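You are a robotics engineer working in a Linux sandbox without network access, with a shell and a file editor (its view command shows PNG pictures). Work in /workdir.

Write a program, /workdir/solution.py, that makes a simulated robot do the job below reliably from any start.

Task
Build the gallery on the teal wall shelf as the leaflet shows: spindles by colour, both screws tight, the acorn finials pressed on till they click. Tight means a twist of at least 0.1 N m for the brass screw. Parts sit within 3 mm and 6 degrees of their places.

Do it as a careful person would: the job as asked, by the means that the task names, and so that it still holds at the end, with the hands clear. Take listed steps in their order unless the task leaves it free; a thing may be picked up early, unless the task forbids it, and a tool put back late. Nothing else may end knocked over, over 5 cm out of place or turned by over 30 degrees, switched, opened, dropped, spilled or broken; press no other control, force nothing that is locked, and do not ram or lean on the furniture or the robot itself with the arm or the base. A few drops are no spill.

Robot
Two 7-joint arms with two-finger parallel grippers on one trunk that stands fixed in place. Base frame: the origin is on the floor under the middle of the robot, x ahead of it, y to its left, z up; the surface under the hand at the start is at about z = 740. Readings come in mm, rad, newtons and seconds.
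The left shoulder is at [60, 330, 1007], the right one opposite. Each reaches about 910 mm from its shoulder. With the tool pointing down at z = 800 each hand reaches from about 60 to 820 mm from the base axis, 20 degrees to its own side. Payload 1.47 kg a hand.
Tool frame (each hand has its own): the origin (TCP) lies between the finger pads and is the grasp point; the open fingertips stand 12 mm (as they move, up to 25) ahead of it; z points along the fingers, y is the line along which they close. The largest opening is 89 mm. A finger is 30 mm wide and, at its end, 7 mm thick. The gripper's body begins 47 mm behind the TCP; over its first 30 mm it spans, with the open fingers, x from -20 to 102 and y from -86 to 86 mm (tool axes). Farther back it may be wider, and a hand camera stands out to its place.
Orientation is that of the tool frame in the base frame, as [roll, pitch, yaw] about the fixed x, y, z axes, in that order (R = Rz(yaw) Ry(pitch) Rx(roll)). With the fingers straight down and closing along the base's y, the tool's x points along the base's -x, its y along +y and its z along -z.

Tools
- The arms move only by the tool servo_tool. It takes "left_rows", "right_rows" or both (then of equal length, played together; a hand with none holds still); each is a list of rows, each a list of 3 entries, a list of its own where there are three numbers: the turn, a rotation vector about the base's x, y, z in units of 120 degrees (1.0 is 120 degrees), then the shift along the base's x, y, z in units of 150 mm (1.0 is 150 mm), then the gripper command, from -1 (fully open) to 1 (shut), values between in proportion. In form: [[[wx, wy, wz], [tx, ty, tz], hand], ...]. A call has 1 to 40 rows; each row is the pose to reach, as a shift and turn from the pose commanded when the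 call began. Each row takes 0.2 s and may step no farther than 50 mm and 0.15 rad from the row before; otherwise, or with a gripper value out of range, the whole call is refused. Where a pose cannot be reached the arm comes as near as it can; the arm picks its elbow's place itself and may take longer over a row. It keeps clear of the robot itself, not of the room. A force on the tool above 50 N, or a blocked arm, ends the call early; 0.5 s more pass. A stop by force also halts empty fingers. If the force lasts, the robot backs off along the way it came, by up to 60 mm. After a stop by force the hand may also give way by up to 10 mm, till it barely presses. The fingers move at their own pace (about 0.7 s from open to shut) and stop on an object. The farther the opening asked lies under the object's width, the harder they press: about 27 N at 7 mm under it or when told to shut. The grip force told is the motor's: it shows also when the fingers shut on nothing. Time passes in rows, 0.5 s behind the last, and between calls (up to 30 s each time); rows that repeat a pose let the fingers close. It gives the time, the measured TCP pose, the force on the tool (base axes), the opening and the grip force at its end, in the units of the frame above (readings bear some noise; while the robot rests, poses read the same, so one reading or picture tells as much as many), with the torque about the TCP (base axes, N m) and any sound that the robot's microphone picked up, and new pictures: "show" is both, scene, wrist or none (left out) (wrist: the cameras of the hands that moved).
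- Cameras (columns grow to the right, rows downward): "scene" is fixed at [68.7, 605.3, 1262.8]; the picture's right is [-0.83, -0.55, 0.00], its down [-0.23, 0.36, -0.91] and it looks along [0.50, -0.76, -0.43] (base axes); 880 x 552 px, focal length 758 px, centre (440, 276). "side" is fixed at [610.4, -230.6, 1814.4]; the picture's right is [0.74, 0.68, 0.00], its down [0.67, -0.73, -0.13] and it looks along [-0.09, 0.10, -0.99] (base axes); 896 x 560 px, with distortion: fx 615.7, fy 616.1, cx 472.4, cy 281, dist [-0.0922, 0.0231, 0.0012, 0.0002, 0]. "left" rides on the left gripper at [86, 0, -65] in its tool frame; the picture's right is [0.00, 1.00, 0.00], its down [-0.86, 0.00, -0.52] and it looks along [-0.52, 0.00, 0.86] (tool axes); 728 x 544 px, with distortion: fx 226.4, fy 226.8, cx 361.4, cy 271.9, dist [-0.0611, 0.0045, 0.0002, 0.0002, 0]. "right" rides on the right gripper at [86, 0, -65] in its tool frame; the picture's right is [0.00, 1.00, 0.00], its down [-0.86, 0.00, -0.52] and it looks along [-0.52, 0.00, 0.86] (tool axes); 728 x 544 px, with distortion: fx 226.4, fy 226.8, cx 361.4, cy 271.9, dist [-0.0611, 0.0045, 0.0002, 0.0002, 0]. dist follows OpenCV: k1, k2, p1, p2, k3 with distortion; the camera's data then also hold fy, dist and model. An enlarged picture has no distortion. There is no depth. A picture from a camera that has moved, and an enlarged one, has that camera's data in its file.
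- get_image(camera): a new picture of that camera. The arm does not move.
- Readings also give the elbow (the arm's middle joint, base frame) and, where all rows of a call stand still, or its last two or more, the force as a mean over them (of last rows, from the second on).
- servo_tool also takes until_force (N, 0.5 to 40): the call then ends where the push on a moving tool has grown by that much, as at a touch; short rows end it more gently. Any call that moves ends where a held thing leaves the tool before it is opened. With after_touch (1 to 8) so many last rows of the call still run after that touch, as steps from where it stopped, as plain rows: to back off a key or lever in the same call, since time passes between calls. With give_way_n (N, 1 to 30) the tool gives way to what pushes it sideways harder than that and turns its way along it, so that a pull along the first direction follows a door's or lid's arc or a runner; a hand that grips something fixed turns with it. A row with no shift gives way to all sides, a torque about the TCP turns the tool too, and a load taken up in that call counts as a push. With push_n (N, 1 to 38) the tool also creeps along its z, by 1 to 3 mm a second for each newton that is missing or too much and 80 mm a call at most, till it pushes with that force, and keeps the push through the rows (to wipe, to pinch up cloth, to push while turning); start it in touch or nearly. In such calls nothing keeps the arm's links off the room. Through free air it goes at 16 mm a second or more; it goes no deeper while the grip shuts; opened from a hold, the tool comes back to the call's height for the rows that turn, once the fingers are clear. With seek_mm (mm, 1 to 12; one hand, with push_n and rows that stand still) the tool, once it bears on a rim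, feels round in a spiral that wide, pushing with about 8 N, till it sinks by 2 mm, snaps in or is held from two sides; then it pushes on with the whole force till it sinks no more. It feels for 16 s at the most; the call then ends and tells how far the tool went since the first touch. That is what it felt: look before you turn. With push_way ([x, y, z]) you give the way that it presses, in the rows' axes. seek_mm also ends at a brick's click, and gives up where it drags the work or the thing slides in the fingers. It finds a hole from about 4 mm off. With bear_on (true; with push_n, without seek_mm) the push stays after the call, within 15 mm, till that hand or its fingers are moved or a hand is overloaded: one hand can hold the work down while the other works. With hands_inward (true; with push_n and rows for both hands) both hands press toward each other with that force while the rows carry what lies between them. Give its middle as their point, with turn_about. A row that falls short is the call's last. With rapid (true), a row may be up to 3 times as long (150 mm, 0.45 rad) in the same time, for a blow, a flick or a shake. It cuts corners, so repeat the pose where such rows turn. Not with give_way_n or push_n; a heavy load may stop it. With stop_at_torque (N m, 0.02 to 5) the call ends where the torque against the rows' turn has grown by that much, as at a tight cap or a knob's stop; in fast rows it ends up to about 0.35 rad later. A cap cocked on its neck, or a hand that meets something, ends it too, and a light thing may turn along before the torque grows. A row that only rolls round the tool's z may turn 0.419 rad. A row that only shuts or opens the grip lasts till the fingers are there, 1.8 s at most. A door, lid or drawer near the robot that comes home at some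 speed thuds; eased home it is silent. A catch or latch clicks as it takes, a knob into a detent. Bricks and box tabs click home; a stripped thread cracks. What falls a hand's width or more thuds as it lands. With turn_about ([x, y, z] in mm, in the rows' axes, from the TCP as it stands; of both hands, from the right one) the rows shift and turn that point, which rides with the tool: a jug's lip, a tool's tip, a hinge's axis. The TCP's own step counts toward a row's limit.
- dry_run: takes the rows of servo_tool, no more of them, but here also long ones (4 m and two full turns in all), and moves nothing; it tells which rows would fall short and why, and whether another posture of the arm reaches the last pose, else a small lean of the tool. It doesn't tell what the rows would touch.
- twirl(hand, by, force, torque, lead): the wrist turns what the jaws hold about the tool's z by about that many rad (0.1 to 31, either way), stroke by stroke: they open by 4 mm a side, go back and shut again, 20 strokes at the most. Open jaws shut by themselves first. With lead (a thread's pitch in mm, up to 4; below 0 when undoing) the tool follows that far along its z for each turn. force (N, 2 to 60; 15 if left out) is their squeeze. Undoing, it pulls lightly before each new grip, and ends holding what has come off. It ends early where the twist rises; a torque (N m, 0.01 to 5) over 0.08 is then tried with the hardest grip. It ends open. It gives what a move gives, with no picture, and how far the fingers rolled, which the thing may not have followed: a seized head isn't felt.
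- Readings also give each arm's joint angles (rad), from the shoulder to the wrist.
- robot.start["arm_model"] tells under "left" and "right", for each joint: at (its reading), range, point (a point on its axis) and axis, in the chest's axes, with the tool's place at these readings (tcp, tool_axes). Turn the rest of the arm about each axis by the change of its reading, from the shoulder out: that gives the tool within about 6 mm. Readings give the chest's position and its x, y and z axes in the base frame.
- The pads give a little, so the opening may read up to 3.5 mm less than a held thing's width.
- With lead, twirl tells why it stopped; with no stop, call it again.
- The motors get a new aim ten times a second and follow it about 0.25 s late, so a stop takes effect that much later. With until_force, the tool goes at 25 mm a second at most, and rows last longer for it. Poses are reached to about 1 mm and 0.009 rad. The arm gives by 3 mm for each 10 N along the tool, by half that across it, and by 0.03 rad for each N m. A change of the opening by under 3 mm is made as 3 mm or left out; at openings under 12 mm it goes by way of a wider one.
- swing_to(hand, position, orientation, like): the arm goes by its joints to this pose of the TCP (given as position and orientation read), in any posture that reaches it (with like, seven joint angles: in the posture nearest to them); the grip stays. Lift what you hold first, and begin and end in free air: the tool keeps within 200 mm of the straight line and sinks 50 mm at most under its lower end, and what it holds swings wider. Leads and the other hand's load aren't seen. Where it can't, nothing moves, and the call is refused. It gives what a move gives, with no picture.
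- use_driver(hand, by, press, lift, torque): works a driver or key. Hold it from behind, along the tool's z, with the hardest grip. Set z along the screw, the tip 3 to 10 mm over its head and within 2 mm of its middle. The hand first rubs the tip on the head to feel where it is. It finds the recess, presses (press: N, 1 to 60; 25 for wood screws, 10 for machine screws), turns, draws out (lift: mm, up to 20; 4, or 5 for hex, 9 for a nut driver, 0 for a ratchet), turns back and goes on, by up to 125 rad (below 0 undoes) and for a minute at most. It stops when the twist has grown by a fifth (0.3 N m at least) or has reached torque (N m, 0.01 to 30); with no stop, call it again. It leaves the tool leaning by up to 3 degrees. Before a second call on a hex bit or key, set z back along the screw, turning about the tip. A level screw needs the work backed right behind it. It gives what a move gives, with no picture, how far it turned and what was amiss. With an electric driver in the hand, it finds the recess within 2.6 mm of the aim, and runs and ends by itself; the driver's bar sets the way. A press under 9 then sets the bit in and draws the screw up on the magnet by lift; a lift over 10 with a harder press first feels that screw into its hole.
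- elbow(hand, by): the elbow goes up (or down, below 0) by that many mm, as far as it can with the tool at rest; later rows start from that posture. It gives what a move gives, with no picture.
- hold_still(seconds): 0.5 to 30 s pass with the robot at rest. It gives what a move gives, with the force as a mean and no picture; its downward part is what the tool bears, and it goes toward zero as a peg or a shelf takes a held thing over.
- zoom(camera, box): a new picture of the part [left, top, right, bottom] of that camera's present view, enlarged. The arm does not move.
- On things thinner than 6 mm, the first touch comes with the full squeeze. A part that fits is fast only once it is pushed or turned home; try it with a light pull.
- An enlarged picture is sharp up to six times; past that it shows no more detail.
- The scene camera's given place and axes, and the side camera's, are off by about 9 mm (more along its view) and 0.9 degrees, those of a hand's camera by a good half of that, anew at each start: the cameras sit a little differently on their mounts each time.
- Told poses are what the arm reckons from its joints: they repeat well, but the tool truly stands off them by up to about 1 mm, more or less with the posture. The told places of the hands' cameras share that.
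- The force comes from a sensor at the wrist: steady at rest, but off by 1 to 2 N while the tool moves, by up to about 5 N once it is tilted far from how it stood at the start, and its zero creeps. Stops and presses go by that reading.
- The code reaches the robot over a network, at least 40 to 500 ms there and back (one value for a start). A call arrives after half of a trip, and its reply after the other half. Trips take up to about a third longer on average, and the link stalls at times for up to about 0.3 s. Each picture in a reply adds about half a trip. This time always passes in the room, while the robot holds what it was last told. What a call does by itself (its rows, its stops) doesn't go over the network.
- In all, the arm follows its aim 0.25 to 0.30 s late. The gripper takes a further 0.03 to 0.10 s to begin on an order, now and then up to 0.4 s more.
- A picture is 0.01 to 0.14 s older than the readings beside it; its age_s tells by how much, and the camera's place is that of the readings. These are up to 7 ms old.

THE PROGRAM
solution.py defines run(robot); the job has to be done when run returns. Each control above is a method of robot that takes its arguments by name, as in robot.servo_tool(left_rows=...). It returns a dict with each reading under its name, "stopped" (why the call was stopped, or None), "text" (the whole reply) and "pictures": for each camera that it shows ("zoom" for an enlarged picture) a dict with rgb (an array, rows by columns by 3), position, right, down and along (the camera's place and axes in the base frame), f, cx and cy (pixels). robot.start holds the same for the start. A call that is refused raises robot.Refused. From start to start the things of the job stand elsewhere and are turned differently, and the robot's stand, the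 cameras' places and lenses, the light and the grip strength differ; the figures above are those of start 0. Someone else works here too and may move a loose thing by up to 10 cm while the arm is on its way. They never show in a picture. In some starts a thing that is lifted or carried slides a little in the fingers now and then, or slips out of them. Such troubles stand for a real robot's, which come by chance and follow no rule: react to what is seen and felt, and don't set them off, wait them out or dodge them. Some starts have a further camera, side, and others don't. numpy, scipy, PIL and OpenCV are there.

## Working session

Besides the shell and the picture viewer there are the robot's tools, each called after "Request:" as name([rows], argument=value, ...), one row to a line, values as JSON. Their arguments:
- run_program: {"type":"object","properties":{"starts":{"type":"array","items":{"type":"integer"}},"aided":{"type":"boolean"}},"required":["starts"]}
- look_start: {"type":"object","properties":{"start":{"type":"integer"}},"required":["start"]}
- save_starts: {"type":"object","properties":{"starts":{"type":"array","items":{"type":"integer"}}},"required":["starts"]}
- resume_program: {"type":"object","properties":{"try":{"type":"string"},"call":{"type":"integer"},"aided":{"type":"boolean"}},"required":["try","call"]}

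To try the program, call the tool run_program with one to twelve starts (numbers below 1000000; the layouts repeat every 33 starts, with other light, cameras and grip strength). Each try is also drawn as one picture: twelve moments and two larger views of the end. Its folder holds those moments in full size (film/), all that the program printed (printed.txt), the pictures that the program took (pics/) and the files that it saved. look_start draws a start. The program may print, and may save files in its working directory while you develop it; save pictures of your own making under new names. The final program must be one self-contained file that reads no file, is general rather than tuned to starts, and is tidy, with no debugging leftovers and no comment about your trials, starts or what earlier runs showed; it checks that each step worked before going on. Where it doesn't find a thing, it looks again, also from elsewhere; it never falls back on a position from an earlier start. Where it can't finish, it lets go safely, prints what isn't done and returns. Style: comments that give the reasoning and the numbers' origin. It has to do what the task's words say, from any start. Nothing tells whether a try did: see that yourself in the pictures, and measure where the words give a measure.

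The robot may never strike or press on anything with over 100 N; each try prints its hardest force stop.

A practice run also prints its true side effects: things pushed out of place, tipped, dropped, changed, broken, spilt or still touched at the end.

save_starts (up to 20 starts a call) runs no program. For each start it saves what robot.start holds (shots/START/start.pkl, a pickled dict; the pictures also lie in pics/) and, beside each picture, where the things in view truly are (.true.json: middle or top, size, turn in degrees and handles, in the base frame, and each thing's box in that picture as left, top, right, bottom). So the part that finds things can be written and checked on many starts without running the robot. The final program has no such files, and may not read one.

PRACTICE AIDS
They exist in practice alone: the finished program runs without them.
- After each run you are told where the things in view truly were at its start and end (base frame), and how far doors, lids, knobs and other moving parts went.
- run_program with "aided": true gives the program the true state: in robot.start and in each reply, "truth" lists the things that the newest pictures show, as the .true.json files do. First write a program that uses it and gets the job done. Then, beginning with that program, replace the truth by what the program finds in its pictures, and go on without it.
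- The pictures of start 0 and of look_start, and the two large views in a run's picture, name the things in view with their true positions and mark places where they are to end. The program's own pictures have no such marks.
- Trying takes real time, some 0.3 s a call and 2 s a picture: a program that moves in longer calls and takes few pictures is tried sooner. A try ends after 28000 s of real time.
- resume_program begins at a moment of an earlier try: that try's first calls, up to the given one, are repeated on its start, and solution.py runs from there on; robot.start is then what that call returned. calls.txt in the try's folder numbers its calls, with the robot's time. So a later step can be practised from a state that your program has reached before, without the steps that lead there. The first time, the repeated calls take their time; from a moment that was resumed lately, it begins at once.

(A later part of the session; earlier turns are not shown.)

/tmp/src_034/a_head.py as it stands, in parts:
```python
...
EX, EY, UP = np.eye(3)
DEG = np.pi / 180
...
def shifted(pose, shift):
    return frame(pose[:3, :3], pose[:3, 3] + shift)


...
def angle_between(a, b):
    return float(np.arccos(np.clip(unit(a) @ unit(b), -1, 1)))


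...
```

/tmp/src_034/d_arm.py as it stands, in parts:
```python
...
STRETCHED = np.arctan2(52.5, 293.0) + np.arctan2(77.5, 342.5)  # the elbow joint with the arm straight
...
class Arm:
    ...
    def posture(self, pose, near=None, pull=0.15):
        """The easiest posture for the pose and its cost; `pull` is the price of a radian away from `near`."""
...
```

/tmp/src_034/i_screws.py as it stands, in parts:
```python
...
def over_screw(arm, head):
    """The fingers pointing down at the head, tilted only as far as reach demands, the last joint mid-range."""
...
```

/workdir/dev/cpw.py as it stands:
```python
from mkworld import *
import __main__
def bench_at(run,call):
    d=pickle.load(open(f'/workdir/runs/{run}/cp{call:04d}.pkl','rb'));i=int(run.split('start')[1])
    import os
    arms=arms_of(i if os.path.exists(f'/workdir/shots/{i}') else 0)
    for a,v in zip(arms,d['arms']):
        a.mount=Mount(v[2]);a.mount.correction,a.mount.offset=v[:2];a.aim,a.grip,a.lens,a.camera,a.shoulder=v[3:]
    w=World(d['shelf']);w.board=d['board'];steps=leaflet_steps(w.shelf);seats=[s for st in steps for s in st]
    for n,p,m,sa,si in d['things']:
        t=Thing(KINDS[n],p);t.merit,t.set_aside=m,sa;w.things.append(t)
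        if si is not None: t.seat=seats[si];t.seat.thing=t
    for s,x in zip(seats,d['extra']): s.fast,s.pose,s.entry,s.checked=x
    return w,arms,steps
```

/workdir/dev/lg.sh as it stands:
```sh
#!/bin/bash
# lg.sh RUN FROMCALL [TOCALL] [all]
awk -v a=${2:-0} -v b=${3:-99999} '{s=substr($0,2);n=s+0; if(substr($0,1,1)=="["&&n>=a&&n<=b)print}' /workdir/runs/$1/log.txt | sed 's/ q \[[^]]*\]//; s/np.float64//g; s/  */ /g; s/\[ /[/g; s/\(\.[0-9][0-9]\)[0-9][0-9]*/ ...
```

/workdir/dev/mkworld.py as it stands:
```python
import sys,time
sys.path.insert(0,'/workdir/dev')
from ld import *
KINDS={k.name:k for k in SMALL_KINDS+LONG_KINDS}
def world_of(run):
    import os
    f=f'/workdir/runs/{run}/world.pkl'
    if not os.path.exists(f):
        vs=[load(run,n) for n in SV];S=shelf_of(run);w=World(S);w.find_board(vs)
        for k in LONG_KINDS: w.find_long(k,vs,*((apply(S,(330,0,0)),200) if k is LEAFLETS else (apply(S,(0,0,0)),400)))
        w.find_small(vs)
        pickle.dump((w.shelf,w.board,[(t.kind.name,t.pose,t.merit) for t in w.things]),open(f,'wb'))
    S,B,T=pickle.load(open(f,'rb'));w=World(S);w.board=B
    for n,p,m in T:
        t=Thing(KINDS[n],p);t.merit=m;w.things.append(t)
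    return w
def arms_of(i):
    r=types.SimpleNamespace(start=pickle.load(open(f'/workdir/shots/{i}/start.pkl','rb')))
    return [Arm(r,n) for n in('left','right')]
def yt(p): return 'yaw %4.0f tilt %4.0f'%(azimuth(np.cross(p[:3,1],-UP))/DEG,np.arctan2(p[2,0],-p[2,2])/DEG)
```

Request:
run_program(starts=[212,213,214,215,216,217,218,219,220,221,222,223])

```text
start 212: the program ran to its end; ended at 1657 s after 803 calls; force stops 0; side effects: none; picture: runs/034_start212/film.png
truly, at the start (base frame, mm): china ferrule middle [434.0, -418.0, 756.0], turned 138.0 degrees; blue spindle middle [515.0, 217.0, 796.0], turned -90.0 degrees; china ferrule middle [514.0, -389.0, 756.0], turned -10.0 degrees; orange spindle middle [585.0, 247.0, 796.0], turned -90.0 degrees; china ferrule middle [430.0, -150.0, 756.0], turned -123.0 degrees; yellow spindle middle [515.0, 272.0, 796.0], turned -90.0 degrees; china ferrule middle [462.0, -516.0, 747.0], turned 132.0 degrees; orange spindle middle [515.0, 162.0, 796.0], turned -90.0 degrees; china ferrule middle [421.0, -281.0, 756.0], turned 65.0 degrees; blue spindle middle [585.0, 192.0, 796.0], turned -90.0 degrees; oak gallery rail middle [491.0, -37.0, 757.0], turned 95.0 degrees; square post middle [619.0, 310.0, 791.0], turned 140.0 degrees; square post middle [765.0, -125.0, 782.0], turned 156.0 degrees; brass screw middle [546.0, -313.0, 753.0], turned -118.0 degrees; acorn finial middle [543.0, -449.0, 759.0], turned -173.0 degrees; brass screw middle [651.0, -385.0, 753.0], turned 18.0 degrees
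truly, at the end (base frame, mm): china ferrule middle [610.0, 10.0, 773.0], turned 45.0 degrees; blue spindle middle [610.0, 10.0, 800.0], turned 116.0 degrees; china ferrule middle [610.0, -122.0, 773.0], turned -145.0 degrees; orange spindle middle [610.0, -35.0, 800.0], turned -85.0 degrees; china ferrule middle [609.0, -78.0, 773.0], turned -74.0 degrees; yellow spindle middle [610.0, -79.0, 800.0], turned 141.0 degrees; china ferrule middle [610.0, -167.0, 773.0], turned 13.0 degrees; orange spindle middle [610.0, -122.0, 800.0], turned -104.0 degrees; china ferrule middle [609.0, -35.0, 773.0], turned 157.0 degrees; blue spindle middle [609.0, -166.0, 800.0], turned -148.0 degrees; oak gallery rail middle [609.0, -79.0, 847.0], turned 90.0 degrees; square post middle [610.0, 57.0, 797.0], turned 176.0 degrees; square post middle [609.0, -213.0, 797.0], turned -94.0 degrees; brass screw middle [609.0, -213.0, 845.0], turned -132.0 degrees; acorn finial middle [609.0, -214.0, 870.0], turned 165.0 degrees; brass screw middle [610.0, 57.0, 845.0], turned 96.0 degrees
The gallery is built.

start 213: the program ran to its end; ended at 1582 s after 844 calls; force stops 0; side effects: none; picture: runs/034_start213/film.png
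truly, at the start (base frame, mm): china ferrule middle [429.0, -250.0, 756.0], turned -169.0 degrees; blue spindle middle [515.0, 267.0, 796.0], turned -90.0 degrees; china ferrule middle [640.0, -456.0, 747.0], turned 51.0 degrees; orange spindle middle [585.0, 297.0, 796.0], turned -90.0 degrees; china ferrule middle [580.0, -462.0, 747.0], turned 9.0 degrees; yellow spindle middle [515.0, 322.0, 796.0], turned -90.0 degrees; china ferrule middle [566.0, -218.0, 756.0], turned 93.0 degrees; orange spindle middle [515.0, 212.0, 796.0], turned -90.0 degrees; china ferrule middle [474.0, -319.0, 756.0], turned -81.0 degrees; blue spindle middle [585.0, 242.0, 796.0], turned -90.0 degrees; oak gallery rail middle [489.0, 16.0, 757.0], turned -103.0 degrees; square post middle [802.0, 214.0, 751.0], turned -142.0 degrees; square post middle [721.0, 265.0, 791.0], turned -62.0 degrees; brass screw middle [541.0, -286.0, 753.0], turned -116.0 degrees; acorn finial middle [587.0, -406.0, 759.0], turned 88.0 degrees; brass screw middle [656.0, -304.0, 753.0], turned 19.0 degrees
truly, at the end (base frame, mm): china ferrule middle [610.0, 17.0, 773.0], turned 26.0 degrees; blue spindle middle [610.0, 60.0, 800.0], turned -56.0 degrees; china ferrule middle [610.0, 60.0, 773.0], turned 50.0 degrees; orange spindle middle [610.0, 16.0, 800.0], turned -81.0 degrees; china ferrule middle [609.0, -28.0, 773.0], turned 8.0 degrees; yellow spindle middle [610.0, -28.0, 800.0], turned 90.0 degrees; china ferrule middle [609.0, -72.0, 773.0], turned -164.0 degrees; orange spindle middle [609.0, -72.0, 800.0], turned -131.0 degrees; china ferrule middle [609.0, -116.0, 773.0], turned 149.0 degrees; blue spindle middle [609.0, -116.0, 800.0], turned -159.0 degrees; oak gallery rail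 middle [610.0, -28.0, 847.0], turned 90.0 degrees; square post middle [609.0, -163.0, 796.0], turned -94.0 degrees; square post middle [610.0, 107.0, 796.0], turned -94.0 degrees; brass screw middle [609.0, -163.0, 845.0], turned 85.0 degrees; acorn finial middle [611.0, 107.0, 870.0], turned 56.0 degrees; brass screw middle [610.0, 107.0, 845.0], turned 175.0 degrees
The gallery is built.

start 214: the program ran to its end; ended at 1655 s after 856 calls; force stops 0; side effects: none; picture: runs/034_start214/film.png
truly, at the start (base frame, mm): china ferrule middle [537.0, -260.0, 756.0], turned 60.0 degrees; blue spindle middle [515.0, 167.0, 796.0], turned -90.0 degrees; china ferrule middle [439.0, -217.0, 756.0], turned -71.0 degrees; orange spindle middle [585.0, 197.0, 796.0], turned -90.0 degrees; china ferrule middle [616.0, -567.0, 747.0], turned 144.0 degrees; yellow spindle middle [515.0, 222.0, 796.0], turned -90.0 degrees; china ferrule middle [583.0, -346.0, 756.0], turned 57.0 degrees; orange spindle middle [515.0, 112.0, 796.0], turned -90.0 degrees; china ferrule middle [540.0, -120.0, 756.0], turned 176.0 degrees; blue spindle middle [585.0, 142.0, 796.0], turned -90.0 degrees; oak gallery rail middle [495.0, -128.0, 757.0], turned -90.0 degrees; square post middle [404.0, 62.0, 782.0], turned 4.0 degrees; square post middle [625.0, 185.0, 791.0], turned 65.0 degrees; brass screw middle [669.0, -352.0, 753.0], turned -29.0 degrees; acorn finial middle [563.0, -452.0, 759.0], turned 110.0 degrees; brass screw middle [679.0, -400.0, 753.0], turned 79.0 degrees
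truly, at the end (base frame, mm): china ferrule middle [602.0, -173.0, 773.0], turned 92.0 degrees; blue spindle middle [607.0, -41.0, 800.0], turned -125.0 degrees; china ferrule middle [602.0, -217.0, 773.0], turned -23.0 degrees; orange spindle middle [603.0, -173.0, 800.0], turned 149.0 degrees; china ferrule middle [606.0, -41.0, 773.0], turned 67.0 degrees; yellow spindle middle [604.0, -128.0, 800.0], turned -107.0 degrees; china ferrule middle [604.0, -128.0, 773.0], turned -25.0 degrees; orange spindle middle [605.0, -85.0, 800.0], turned -141.0 degrees; china ferrule middle [605.0, -85.0, 773.0], turned -78.0 degrees; blue spindle middle [602.0, -217.0, 800.0], turned 178.0 degrees; oak gallery rail middle [604.0, -129.0, 847.0], turned -92.0 degrees; square post middle [601.0, -263.0, 796.0], turned -4.0 degrees; square post middle [608.0, 6.0, 796.0], turned 85.0 degrees; brass screw middle [608.0, 6.0, 845.0], turned -86.0 degrees; acorn finial middle [608.0, 6.0, 870.0], turned 72.0 degrees; brass screw middle [601.0, -263.0, 845.0], turned -147.0 degrees
Setback: a part has slipped out of the right hand
Setback: a part has slipped out of the right hand
The gallery is built.

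start 215: the program ran to its end; ended at 1931 s after 904 calls; force stops 0; side effects: none; picture: runs/034_start215/film.png
truly, at the start (base frame, mm): china ferrule middle [730.0, 8.0, 756.0], turned -166.0 degrees; blue spindle middle [515.0, 317.0, 796.0], turned -90.0 degrees; china ferrule middle [403.0, -153.0, 747.0], turned -99.0 degrees; orange spindle middle [585.0, 347.0, 796.0], turned -90.0 degrees; china ferrule middle [421.0, -359.0, 756.0], turned -155.0 degrees; yellow spindle middle [515.0, 372.0, 796.0], turned -90.0 degrees; china ferrule middle [731.0, -119.0, 756.0], turned -64.0 degrees; orange spindle middle [515.0, 262.0, 796.0], turned -90.0 degrees; china ferrule middle [654.0, -269.0, 756.0], turned 173.0 degrees; blue spindle middle [585.0, 292.0, 796.0], turned -90.0 degrees; oak gallery rail middle [482.0, 16.0, 757.0], turned -91.0 degrees; square post middle [433.0, 143.0, 791.0], turned 70.0 degrees; square post middle [553.0, 415.0, 791.0], turned 130.0 degrees; brass screw middle [668.0, -228.0, 753.0], turned 72.0 degrees; acorn finial middle [549.0, -411.0, 750.0], turned 146.0 degrees; brass screw middle [546.0, -294.0, 753.0], turned 3.0 degrees
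truly, at the end (base frame, mm): china ferrule middle [610.0, 111.0, 773.0], turned 102.0 degrees; blue spindle middle [608.0, -65.0, 800.0], turned -42.0 degrees; china ferrule middle [609.0, 67.0, 773.0], turned 162.0 degrees; orange spindle middle [609.0, 67.0, 800.0], turned -59.0 degrees; china ferrule middle [608.0, -21.0, 773.0], turned 177.0 degrees; yellow spindle middle [609.0, 23.0, 800.0], turned -122.0 degrees; china ferrule middle [608.0, -64.0, 773.0], turned 36.0 degrees; orange spindle middle [608.0, -21.0, 800.0], turned 153.0 degrees; china ferrule middle [609.0, 23.0, 773.0], turned -70.0 degrees; blue spindle middle [610.0, 111.0, 800.0], turned -94.0 degrees; oak gallery rail middle [608.0, 23.0, 847.0], turned -91.0 degrees; square post middle [607.0, -111.0, 796.0], turned 87.0 degrees; square post middle [610.0, 159.0, 796.0], turned 176.0 degrees; brass screw middle [607.0, -111.0, 845.0], turned 60.0 degrees; acorn finial middle [609.0, 158.0, 870.0], turned 104.0 degrees; brass screw middle [610.0, 159.0, 845.0], turned 93.0 degrees
The gallery is built.

start 216: the program ran to its end; ended at 1248 s after 617 calls; force stops 0; side effects: none; picture: runs/034_start216/film.png
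truly, at the start (base frame, mm): china ferrule middle [629.0, -344.0, 756.0], turned 151.0 degrees; blue spindle middle [615.0, 167.0, 796.0], turned -90.0 degrees; china ferrule middle [535.0, -205.0, 756.0], turned 89.0 degrees; orange spindle middle [685.0, 197.0, 796.0], turned -90.0 degrees; china ferrule middle [529.0, -152.0, 756.0], turned 101.0 degrees; yellow spindle middle [615.0, 222.0, 796.0], turned -90.0 degrees; china ferrule middle [655.0, -480.0, 756.0], turned 26.0 degrees; orange spindle middle [615.0, 112.0, 796.0], turned -90.0 degrees; china ferrule middle [638.0, -407.0, 756.0], turned -93.0 degrees; blue spindle middle [685.0, 142.0, 796.0], turned -90.0 degrees; oak gallery rail middle [618.0, -145.0, 757.0], turned 88.0 degrees; square post middle [580.0, 170.0, 791.0], turned -5.0 degrees; square post middle [790.0, 68.0, 791.0], turned -155.0 degrees; brass screw middle [755.0, -374.0, 753.0], turned -109.0 degrees; acorn finial middle [696.0, -565.0, 750.0], turned 111.0 degrees; brass screw middle [755.0, -417.0, 753.0], turned 8.0 degrees
truly, at the end (base frame, mm): china ferrule middle [709.0, -83.0, 773.0], turned -50.0 degrees; blue spindle middle [709.0, -215.0, 800.0], turned 146.0 degrees; china ferrule middle [709.0, -171.0, 773.0], turned 129.0 degrees; orange spindle middle [709.0, -83.0, 800.0], turned -98.0 degrees; china ferrule middle [708.0, -127.0, 773.0], turned -166.0 degrees; yellow spindle middle [709.0, -127.0, 800.0], turned -80.0 degrees; china ferrule middle [709.0, -39.0, 773.0], turned 145.0 degrees; orange spindle middle [709.0, -171.0, 800.0], turned -104.0 degrees; china ferrule middle [709.0, -215.0, 773.0], turned -88.0 degrees; blue spindle middle [709.0, -39.0, 800.0], turned -143.0 degrees; oak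 gallery rail middle [709.0, -128.0, 847.0], turned 90.0 degrees; square post middle [709.0, 8.0, 796.0], turned 0.0 degrees; square post middle [709.0, -262.0, 796.0], turned 176.0 degrees; brass screw middle [709.0, -262.0, 845.0], turned 134.0 degrees; acorn finial middle [696.0, -565.0, 750.0], turned 111.0 degrees; brass screw middle [709.0, 8.0, 851.0], turned 149.0 degrees
Setback: the left hand cannot get there
Setback: the left hand cannot get there
Setback: the left hand cannot get there
Setback: the left hand cannot get there
Setback: the left hand cannot get there
Setback: the left hand cannot get there
Setback: the left hand cannot get there
Setback: the left hand cannot get there
Setback: the left hand cannot get there
Setback: the left hand cannot get there
Not done: run the screws down; tighten the screws with the screwdriver; put on the finials; press the finials till they click.

start 217: the program ran to its end; ended at 1366 s after 810 calls; force stops 0; side effects: none; picture: runs/034_start217/film.png
truly, at the start (base frame, mm): china ferrule middle [464.0, -276.0, 756.0], turned 14.0 degrees; blue spindle middle [465.0, 267.0, 796.0], turned -90.0 degrees; china ferrule middle [433.0, -176.0, 756.0], turned 29.0 degrees; orange spindle middle [535.0, 297.0, 796.0], turned -90.0 degrees; china ferrule middle [518.0, -266.0, 756.0], turned 86.0 degrees; yellow spindle middle [465.0, 322.0, 796.0], turned -90.0 degrees; china ferrule middle [486.0, -114.0, 756.0], turned 8.0 degrees; orange spindle middle [465.0, 212.0, 796.0], turned -90.0 degrees; china ferrule middle [573.0, -436.0, 752.0], turned -154.0 degrees; blue spindle middle [535.0, 242.0, 796.0], turned -90.0 degrees; oak gallery rail middle [421.0, 61.0, 757.0], turned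 91.0 degrees; square post middle [456.0, 399.0, 782.0], turned 161.0 degrees; square post middle [634.0, 384.0, 782.0], turned 151.0 degrees; brass screw middle [632.0, -218.0, 753.0], turned -19.0 degrees; acorn finial middle [478.0, -319.0, 759.0], turned -134.0 degrees; brass screw middle [570.0, -298.0, 762.0], turned -90.0 degrees
truly, at the end (base frame, mm): china ferrule middle [559.0, -28.0, 773.0], turned -168.0 degrees; blue spindle middle [559.0, -116.0, 800.0], turned -72.0 degrees; china ferrule middle [559.0, 17.0, 773.0], turned 36.0 degrees; orange spindle middle [559.0, 16.0, 800.0], turned -107.0 degrees; china ferrule middle [559.0, -116.0, 773.0], turned -48.0 degrees; yellow spindle middle [559.0, -28.0, 800.0], turned 153.0 degrees; china ferrule middle [558.0, -72.0, 773.0], turned 100.0 degrees; orange spindle middle [559.0, -72.0, 800.0], turned -122.0 degrees; china ferrule middle [560.0, 60.0, 773.0], turned 18.0 degrees; blue spindle middle [559.0, 60.0, 800.0], turned 132.0 degrees; oak gallery rail middle [559.0, -28.0, 847.0], turned -90.0 degrees; square post middle [559.0, -163.0, 796.0], turned 177.0 degrees; square post middle [559.0, 107.0, 796.0], turned 86.0 degrees; brass screw middle [559.0, 107.0, 845.0], turned 59.0 degrees; acorn finial middle [559.0, 107.0, 870.0], turned 76.0 degrees; brass screw middle [559.0, -163.0, 845.0], turned -150.0 degrees
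The gallery is built.

start 218: the program ran to its end; ended at 1076 s after 621 calls; force stops 0; side effects: none; picture: runs/034_start218/film.png
truly, at the start (base frame, mm): china ferrule middle [778.0, -376.0, 756.0], turned 53.0 degrees; blue spindle middle [615.0, 167.0, 796.0], turned -90.0 degrees; china ferrule middle [645.0, -167.0, 756.0], turned -146.0 degrees; orange spindle middle [685.0, 197.0, 796.0], turned -90.0 degrees; china ferrule middle [679.0, -492.0, 756.0], turned -125.0 degrees; yellow spindle middle [615.0, 222.0, 796.0], turned -90.0 degrees; china ferrule middle [508.0, -124.0, 747.0], turned -131.0 degrees; orange spindle middle [615.0, 112.0, 796.0], turned -90.0 degrees; china ferrule middle [675.0, -350.0, 756.0], turned -112.0 degrees; blue spindle middle [685.0, 142.0, 796.0], turned -90.0 degrees; oak gallery rail middle [565.0, -37.0, 757.0], turned 92.0 degrees; square post middle [596.0, 286.0, 782.0], turned -52.0 degrees; square post middle [767.0, 290.0, 782.0], turned 104.0 degrees; brass screw middle [666.0, -381.0, 753.0], turned -27.0 degrees; acorn finial middle [668.0, -560.0, 750.0], turned 176.0 degrees; brass screw middle [779.0, -427.0, 753.0], turned 43.0 degrees
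truly, at the end (base frame, mm): china ferrule middle [708.0, -84.0, 773.0], turned 37.0 degrees; blue spindle middle [708.0, -215.0, 800.0], turned 132.0 degrees; china ferrule middle [707.0, -215.0, 773.0], turned -161.0 degrees; orange spindle middle [709.0, -84.0, 800.0], turned -100.0 degrees; china ferrule middle [708.0, -172.0, 773.0], turned 84.0 degrees; yellow spindle middle [709.0, -127.0, 800.0], turned -152.0 degrees; china ferrule middle [709.0, -40.0, 773.0], turned 132.0 degrees; orange spindle middle [708.0, -172.0, 800.0], turned -134.0 degrees; china ferrule middle [708.0, -127.0, 773.0], turned 99.0 degrees; blue spindle middle [709.0, -39.0, 800.0], turned -151.0 degrees; oak gallery rail middle [709.0, -128.0, 847.0], turned 90.0 degrees; square post middle [709.0, 7.0, 796.0], turned -90.0 degrees; square post middle [708.0, -262.0, 797.0], turned 86.0 degrees; brass screw middle [708.0, -262.0, 845.0], turned 116.0 degrees; acorn finial middle [668.0, -560.0, 750.0], turned 176.0 degrees; brass screw middle [709.0, 7.0, 851.0], turned 150.0 degrees
Setback: the left hand cannot get there
Setback: the left hand cannot get there
Setback: the left hand cannot get there
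Setback: the left hand cannot get there
Setback: the left hand cannot get there
Setback: the left hand cannot get there
Setback: the left hand cannot get there
Setback: the left hand cannot get there
Setback: the left hand cannot get there
Setback: the left hand cannot get there
Not done: run the screws down; tighten the screws with the screwdriver; put on the finials; press the finials till they click.

start 219: the program ran to its end; ended at 1580 s after 831 calls; force stops 0; side effects: none; picture: runs/034_start219/film.png
truly, at the start (base frame, mm): china ferrule middle [353.0, 30.0, 747.0], turned -107.0 degrees; blue spindle middle [465.0, 367.0, 796.0], turned -90.0 degrees; china ferrule middle [535.0, -307.0, 756.0], turned -116.0 degrees; orange spindle middle [535.0, 397.0, 796.0], turned -90.0 degrees; china ferrule middle [586.0, -323.0, 756.0], turned -155.0 degrees; yellow spindle middle [465.0, 422.0, 796.0], turned -90.0 degrees; china ferrule middle [371.0, -157.0, 756.0], turned -24.0 degrees; orange spindle middle [465.0, 312.0, 796.0], turned -90.0 degrees; china ferrule middle [478.0, -303.0, 756.0], turned -113.0 degrees; blue spindle middle [535.0, 342.0, 796.0], turned -90.0 degrees; oak gallery rail middle [414.0, 135.0, 757.0], turned 96.0 degrees; square post middle [722.0, 364.0, 757.0], turned 129.0 degrees; square post middle [491.0, 227.0, 791.0], turned -5.0 degrees; brass screw middle [518.0, -136.0, 753.0], turned 32.0 degrees; acorn finial middle [562.0, -237.0, 759.0], turned 77.0 degrees; brass screw middle [612.0, -190.0, 753.0], turned 107.0 degrees
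truly, at the end (base frame, mm): china ferrule middle [559.0, 161.0, 773.0], turned -4.0 degrees; blue spindle middle [559.0, 161.0, 800.0], turned 176.0 degrees; china ferrule middle [557.0, -15.0, 773.0], turned -101.0 degrees; orange spindle middle [559.0, 117.0, 800.0], turned -173.0 degrees; china ferrule middle [558.0, 72.0, 773.0], turned 175.0 degrees; yellow spindle middle [558.0, 73.0, 800.0], turned -148.0 degrees; china ferrule middle [558.0, 117.0, 773.0], turned -84.0 degrees; orange spindle middle [557.0, 29.0, 800.0], turned 3.0 degrees; china ferrule middle [557.0, 29.0, 773.0], turned -98.0 degrees; blue spindle middle [557.0, -15.0, 800.0], turned -121.0 degrees; oak gallery rail middle [558.0, 73.0, 847.0], turned -91.0 degrees; square post middle [556.0, -62.0, 796.0], turned 86.0 degrees; square post middle [559.0, 208.0, 796.0], turned 176.0 degrees; brass screw middle [556.0, -62.0, 845.0], turned -102.0 degrees; acorn finial middle [556.0, -62.0, 870.0], turned -165.0 degrees; brass screw middle [559.0, 208.0, 845.0], turned 59.0 degrees
The gallery is built.

start 220: the program ran to its end; ended at 1977 s after 874 calls; force stops 0; side effects: none; picture: runs/034_start220/film.png
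truly, at the start (base frame, mm): china ferrule middle [629.0, -260.0, 756.0], turned -6.0 degrees; blue spindle middle [565.0, 317.0, 796.0], turned -90.0 degrees; china ferrule middle [453.0, -36.0, 750.0], turned 97.0 degrees; orange spindle middle [635.0, 347.0, 796.0], turned -90.0 degrees; china ferrule middle [455.0, -147.0, 747.0], turned 160.0 degrees; yellow spindle middle [565.0, 372.0, 796.0], turned -90.0 degrees; china ferrule middle [582.0, -145.0, 756.0], turned -12.0 degrees; orange spindle middle [565.0, 262.0, 796.0], turned -90.0 degrees; china ferrule middle [593.0, -332.0, 756.0], turned -54.0 degrees; blue spindle middle [635.0, 292.0, 796.0], turned -90.0 degrees; oak gallery rail middle [545.0, 22.0, 757.0], turned -90.0 degrees; square post middle [604.0, 438.0, 782.0], turned -175.0 degrees; square post middle [497.0, 110.0, 791.0], turned 32.0 degrees; brass screw middle [628.0, -172.0, 753.0], turned 84.0 degrees; acorn finial middle [638.0, -411.0, 750.0], turned 64.0 degrees; brass screw middle [704.0, -255.0, 753.0], turned -98.0 degrees
truly, at the end (base frame, mm): china ferrule middle [660.0, 22.0, 773.0], turned 99.0 degrees; blue spindle middle [660.0, 110.0, 800.0], turned -118.0 degrees; china ferrule middle [660.0, 110.0, 773.0], turned 27.0 degrees; orange spindle middle [660.0, -22.0, 800.0], turned -146.0 degrees; china ferrule middle [660.0, 65.0, 773.0], turned 43.0 degrees; yellow spindle middle [660.0, 22.0, 800.0], turned -133.0 degrees; china ferrule middle [660.0, -66.0, 773.0], turned -59.0 degrees; orange spindle middle [660.0, 66.0, 800.0], turned -120.0 degrees; china ferrule middle [660.0, -22.0, 773.0], turned 174.0 degrees; blue spindle middle [660.0, -66.0, 800.0], turned -155.0 degrees; oak gallery rail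 middle [660.0, 22.0, 847.0], turned -90.0 degrees; square post middle [660.0, 157.0, 796.0], turned 177.0 degrees; square post middle [660.0, -113.0, 796.0], turned -93.0 degrees; brass screw middle [660.0, 157.0, 845.0], turned 170.0 degrees; acorn finial middle [660.0, -113.0, 870.0], turned -108.0 degrees; brass screw middle [660.0, -113.0, 845.0], turned 84.0 degrees
Setback: the fingers did not get the screw
Setback: the fingers did not get the screw
The gallery is built.

start 221: the program ran to its end; ended at 1499 s after 791 calls; force stops 0; side effects: none; picture: runs/034_start221/film.png
truly, at the start (base frame, mm): china ferrule middle [447.0, 93.0, 756.0], turned 134.0 degrees; blue spindle middle [515.0, 267.0, 796.0], turned -90.0 degrees; china ferrule middle [484.0, -367.0, 756.0], turned 133.0 degrees; orange spindle middle [585.0, 297.0, 796.0], turned -90.0 degrees; china ferrule middle [571.0, -466.0, 747.0], turned 7.0 degrees; yellow spindle middle [515.0, 322.0, 796.0], turned -90.0 degrees; china ferrule middle [404.0, -146.0, 747.0], turned -143.0 degrees; orange spindle middle [515.0, 212.0, 796.0], turned -90.0 degrees; china ferrule middle [727.0, -99.0, 756.0], turned 36.0 degrees; blue spindle middle [585.0, 242.0, 796.0], turned -90.0 degrees; oak gallery rail middle [532.0, -67.0, 757.0], turned -96.0 degrees; square post middle [702.0, 218.0, 791.0], turned -111.0 degrees; square post middle [645.0, 193.0, 791.0], turned -57.0 degrees; brass screw middle [638.0, -208.0, 753.0], turned -127.0 degrees; acorn finial middle [600.0, -387.0, 759.0], turned -52.0 degrees; brass screw middle [670.0, -298.0, 753.0], turned -73.0 degrees
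truly, at the end (base frame, mm): china ferrule middle [610.0, 16.0, 773.0], turned -15.0 degrees; blue spindle middle [610.0, 61.0, 800.0], turned 115.0 degrees; china ferrule middle [609.0, -72.0, 773.0], turned -48.0 degrees; orange spindle middle [610.0, 16.0, 800.0], turned -120.0 degrees; china ferrule middle [609.0, -28.0, 773.0], turned 157.0 degrees; yellow spindle middle [610.0, -28.0, 800.0], turned 66.0 degrees; china ferrule middle [610.0, -116.0, 773.0], turned 125.0 degrees; orange spindle middle [609.0, -72.0, 800.0], turned 162.0 degrees; china ferrule middle [610.0, 61.0, 773.0], turned -40.0 degrees; blue spindle middle [609.0, -116.0, 800.0], turned -151.0 degrees; oak gallery rail middle [609.0, -28.0, 847.0], turned -90.0 degrees; square post middle [609.0, -162.0, 796.0], turned 177.0 degrees; square post middle [610.0, 107.0, 796.0], turned -93.0 degrees; brass screw middle [610.0, 107.0, 845.0], turned 152.0 degrees; acorn finial middle [608.0, -163.0, 870.0], turned -166.0 degrees; brass screw middle [609.0, -162.0, 845.0], turned 116.0 degrees
The gallery is built.

start 222: the program ran to its end; ended at 1811 s after 854 calls; force stops 0; side effects: none; picture: runs/034_start222/film.png
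truly, at the start (base frame, mm): china ferrule middle [532.0, 11.0, 756.0], turned -154.0 degrees; blue spindle middle [615.0, 267.0, 796.0], turned -90.0 degrees; china ferrule middle [696.0, -460.0, 747.0], turned 122.0 degrees; orange spindle middle [685.0, 297.0, 796.0], turned -90.0 degrees; china ferrule middle [618.0, -422.0, 756.0], turned -118.0 degrees; yellow spindle middle [615.0, 322.0, 796.0], turned -90.0 degrees; china ferrule middle [645.0, -61.0, 756.0], turned 136.0 degrees; orange spindle middle [615.0, 212.0, 796.0], turned -90.0 degrees; china ferrule middle [593.0, -358.0, 756.0], turned -31.0 degrees; blue spindle middle [685.0, 242.0, 796.0], turned -90.0 degrees; oak gallery rail middle [595.0, -28.0, 757.0], turned -90.0 degrees; square post middle [722.0, 174.0, 791.0], turned 134.0 degrees; square post middle [657.0, 186.0, 791.0], turned 28.0 degrees; brass screw middle [869.0, -219.0, 744.0], turned 60.0 degrees; acorn finial middle [721.0, -397.0, 759.0], turned -126.0 degrees; brass screw middle [762.0, -261.0, 753.0], turned -2.0 degrees
truly, at the end (base frame, mm): china ferrule middle [710.0, 61.0, 773.0], turned 88.0 degrees; blue spindle middle [710.0, 60.0, 800.0], turned 123.0 degrees; china ferrule middle [710.0, -28.0, 773.0], turned 151.0 degrees; orange spindle middle [710.0, 17.0, 800.0], turned -108.0 degrees; china ferrule middle [709.0, -116.0, 773.0], turned 60.0 degrees; yellow spindle middle [710.0, -28.0, 800.0], turned -161.0 degrees; china ferrule middle [710.0, 17.0, 773.0], turned 169.0 degrees; orange spindle middle [710.0, -72.0, 800.0], turned -106.0 degrees; china ferrule middle [710.0, -72.0, 773.0], turned -139.0 degrees; blue spindle middle [710.0, -116.0, 800.0], turned -146.0 degrees; oak gallery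 rail middle [709.0, -28.0, 847.0], turned -90.0 degrees; square post middle [709.0, -163.0, 796.0], turned 87.0 degrees; square post middle [710.0, 107.0, 796.0], turned -3.0 degrees; brass screw middle [709.0, -163.0, 845.0], turned -176.0 degrees; acorn finial middle [710.0, 107.0, 870.0], turned 87.0 degrees; brass screw middle [710.0, 107.0, 845.0], turned -94.0 degrees
Setback: a part has slipped out of the right hand
The gallery is built.

start 223: the program ran to its end; ended at 1515 s after 897 calls; force stops 0; side effects: none; picture: runs/034_start223/film.png
truly, at the start (base frame, mm): china ferrule middle [725.0, -85.0, 756.0], turned -165.0 degrees; blue spindle middle [515.0, 367.0, 796.0], turned -90.0 degrees; china ferrule middle [529.0, -166.0, 756.0], turned -60.0 degrees; orange spindle middle [585.0, 397.0, 796.0], turned -90.0 degrees; china ferrule middle [456.0, -31.0, 756.0], turned 124.0 degrees; yellow spindle middle [515.0, 422.0, 796.0], turned -90.0 degrees; china ferrule middle [532.0, -286.0, 756.0], turned -17.0 degrees; orange spindle middle [515.0, 312.0, 796.0], turned -90.0 degrees; china ferrule middle [476.0, -360.0, 747.0], turned -146.0 degrees; blue spindle middle [585.0, 342.0, 796.0], turned -90.0 degrees; oak gallery rail middle [495.0, 72.0, 757.0], turned -90.0 degrees; square post middle [734.0, 377.0, 791.0], turned -22.0 degrees; square post middle [454.0, 77.0, 791.0], turned 128.0 degrees; brass screw middle [654.0, -127.0, 753.0], turned -4.0 degrees; acorn finial middle [612.0, -236.0, 759.0], turned 8.0 degrees; brass screw middle [654.0, -200.0, 753.0], turned -34.0 degrees
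truly, at the end (base frame, mm): china ferrule middle [609.0, 159.0, 773.0], turned 166.0 degrees; blue spindle middle [609.0, -18.0, 800.0], turned -133.0 degrees; china ferrule middle [609.0, 71.0, 773.0], turned 41.0 degrees; orange spindle middle [609.0, 115.0, 800.0], turned -157.0 degrees; china ferrule middle [608.0, 115.0, 773.0], turned -161.0 degrees; yellow spindle middle [609.0, 71.0, 800.0], turned 73.0 degrees; china ferrule middle [609.0, -17.0, 773.0], turned 168.0 degrees; orange spindle middle [609.0, 27.0, 800.0], turned 86.0 degrees; china ferrule middle [609.0, 27.0, 773.0], turned -161.0 degrees; blue spindle middle [609.0, 159.0, 800.0], turned -127.0 degrees; oak gallery rail middle [609.0, 71.0, 847.0], turned 90.0 degrees; square post middle [609.0, 206.0, 796.0], turned -93.0 degrees; square post middle [609.0, -64.0, 796.0], turned -3.0 degrees; brass screw middle [609.0, -64.0, 845.0], turned 108.0 degrees; acorn finial middle [608.0, 206.0, 870.0], turned 104.0 degrees; brass screw middle [609.0, 206.0, 845.0], turned 35.0 degrees
Setback: a part has slipped out of the right hand
The gallery is built.
```

```bash
cd /workdir; grep -a "touch" runs/030_start8[45]/log.txt runs/029_*/log.txt runs/027_start1[89]/log.txt runs/027_start20/log.txt 2>/dev/null | grep -av "tilt -\?0$" | cut -c1-140; tail -12 runs/034_start216/calls.txt | cut -c1-200; grep -n "cannot get there" -B4 src/*.py | head; cat > dev/t_os.py <<'EOF'
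from cpw import *
w,arms,steps=bench_at('030_start84',586)
arm=arms[0];print(arm.shoulder,arm.mount.offset,steps[4][1].rim)
for dx in np.arange(-4,6.1,1):
    head=steps[4][1].rim+(dx,0,0)
    pose,q=over_screw(arm,head)
    qs=[arm.posture(shifted(pose,h*UP),q,pull=2)[0] for h in (0,20,25)]
    print(dx,'tilt %.1f'%(angle_between(pose[:3,2],-UP)/DEG),'q',q,[None if x is None else round(x[3]-STRETCHED,2) for x in qs])
EOF
cd dev; python3 t_os.py; W=200 ./lg.sh 030_start84 586 600 all
```

```text
runs/030_start84/log.txt:[592  984.7] touch [-0.04 -0.02  0.28] yaw -25 tilt 3
runs/027_start20/log.txt:[625 1100.3] touch [0.37 1.45 0.42] yaw -25 tilt 3
603 1231.7 s zoom
604 1236.2 s servo_tool
605 1238.1 s servo_tool
606 1239.2 s servo_tool
607 1240.3 s servo_tool
608 1241.5 s servo_tool
609 1242.6 s servo_tool
610 1243.7 s servo_tool
611 1244.8 s servo_tool
612 1246.0 s servo_tool
613 1247.0 s servo_tool
614 1248.2 s servo_tool
src/d_arm.py-251-    def go_over(self, pose, q, solids, **options):
src/d_arm.py-252-        """Travels to a pose that lies a little above the one for which posture q was planned."""
src/d_arm.py-253-        q = self.posture(pose, q, pull=2)[0]
src/d_arm.py-254-        if q is None:
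src/d_arm.py:255:            raise Trouble(f"the {self.name} hand cannot get there")
[  59.8  330.  1007. ] [ 0.43 -1.09 -0.73] [708.24   6.04 854.79]
-4.0 tilt 2.0 q [ 0.49  1.12 -0.1   0.55  0.09  1.44  0.  ] [np.float64(0.2), None, None]
-3.0 tilt 2.5 q [ 0.5   1.09 -0.1   0.61  0.09  1.41  0.  ] [np.float64(0.24), np.float64(0.09), None]
-2.0 tilt 2.5 q [ 0.49  1.1  -0.1   0.58  0.09  1.42  0.  ] [np.float64(0.22), None, None]
-1.0 tilt 3.0 q [ 0.49  1.08 -0.09  0.63  0.08  1.39  0.  ] [np.float64(0.26), np.float64(0.13), np.float64(0.07)]
0.0 tilt 3.0 q [ 0.49  1.09 -0.1   0.6   0.09  1.4   0.  ] [np.float64(0.23), np.float64(0.08), None]
1.0 tilt 3.0 q [ 0.49  1.11 -0.1   0.57  0.09  1.41  0.  ] [np.float64(0.21), None, None]
2.0 tilt 3.5 q [ 0.49  1.08 -0.09  0.63  0.09  1.38  0.  ] [np.float64(0.25), np.float64(0.12), np.float64(0.05)]
3.0 tilt 3.5 q [ 0.49  1.09 -0.1   0.6   0.09  1.39  0.  ] [np.float64(0.23), np.float64(0.07), None]
4.0 tilt 3.5 q [ 0.49  1.11 -0.1   0.57  0.09  1.4   0.  ] [np.float64(0.2), None, None]
5.0 tilt 4.0 q [ 0.49  1.08 -0.09  0.62  0.09  1.37  0.  ] [np.float64(0.25), np.float64(0.11), None]
6.0 tilt 4.0 q [ 0.49  1.1  -0.1   0.6   0.09  1.38  0.  ] [np.float64(0.22), np.float64(0.05), None]
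586 l sv 1 p [706.6 7. 894.5] yaw -25 tilt 3 w 23.2 0.1 F [0.1 -0.3 -0.3] T [0.04 0.01 0. ] 
586 TROUBLE the left hand did not arrive: out of reach 
586 CHECKPOINT 586 15 cpu 159
587 l sv 1 p [706.6 7. 894.6] yaw -25 tilt 3 w 23.2 0.0 F [0. -0.3 0. ] T [0.04 0. 0. ] 
588 l sv 1 p [706.4 6.8 899.6] yaw -25 tilt 3 w 23.2 0.0 F [0.2 -0.1 -0.7] T [0. 0.05 0. ] 
590 view 125 left f 935
590 seat [1. 214.65] [1.2 -0.49 -0.16] [-0.76 1.26 -5.78]
591 l sv 1 p [707.7 6.1 885.2] yaw -25 tilt 3 w 23.2 0.1 F [0.2 -0.1 -0.3] T [-0.01 0.02 0. ] 
592 l sv 5 {'until_force': 2.5} p [708.2 6.1 879.9] yaw -25 tilt 3 w 23.2 0.1 F [0.1 -0.2 0.5] T [0.05 0.04 0. ] STOP5 force 
592 touch [-0.04 -0.02 0.28] yaw -25 tilt 3
593 l sv 14 p [707.8 5.2 880.6] yaw 89 tilt -1 w 23.2 0.1 F [0. -0.6 0.3] T [0.08 0.01 0. ] 
594 l sv 1 p [707.9 5.5 880.4] yaw 89 tilt -1 w 10.8 27.8 F [-0.2 -0.2 0. ] T [0.04 -0.01 0.01] 
595 l sv 14 p [708. 6.5 880.4] yaw -140 tilt -1 w 10.8 28.0 F [0.4 0.1 0. ] T [-0.02 0.04 0. ] 
596 l sv 1 p [708. 6.4 880.4] yaw -140 tilt -1 w 23.6 0.0 F [0.2 -0.1 0. ] T [0.01 0.03 0. ] 
596 stroke 
597 l sv 14 p [708.3 5.6 880.6] yaw 89 tilt -1 w 23.6 0.0 F [0.3 -0.1 -0.1] T [0. 0.05 0.01] 
598 l sv 1 p [708.3 5.7 880.6] yaw 89 tilt -1 w 10.8 28.2 F [0.1 -0.1 0.5] T [0.02 0. -0.01] 
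599 l sv 14 p [707.6 6.4 880.2] yaw -140 tilt -1 w 10.8 28.0 F [-0.2 0.2 0.1] T [0.01 0.07 0. ] 
600 l sv 1 p [707.6 6.4 880.3] yaw -140 tilt -1 w 23.6 0.0 F [0.3 -0.1 -0.1] T [0.01 0.06 0. ] 
600 stroke 
```

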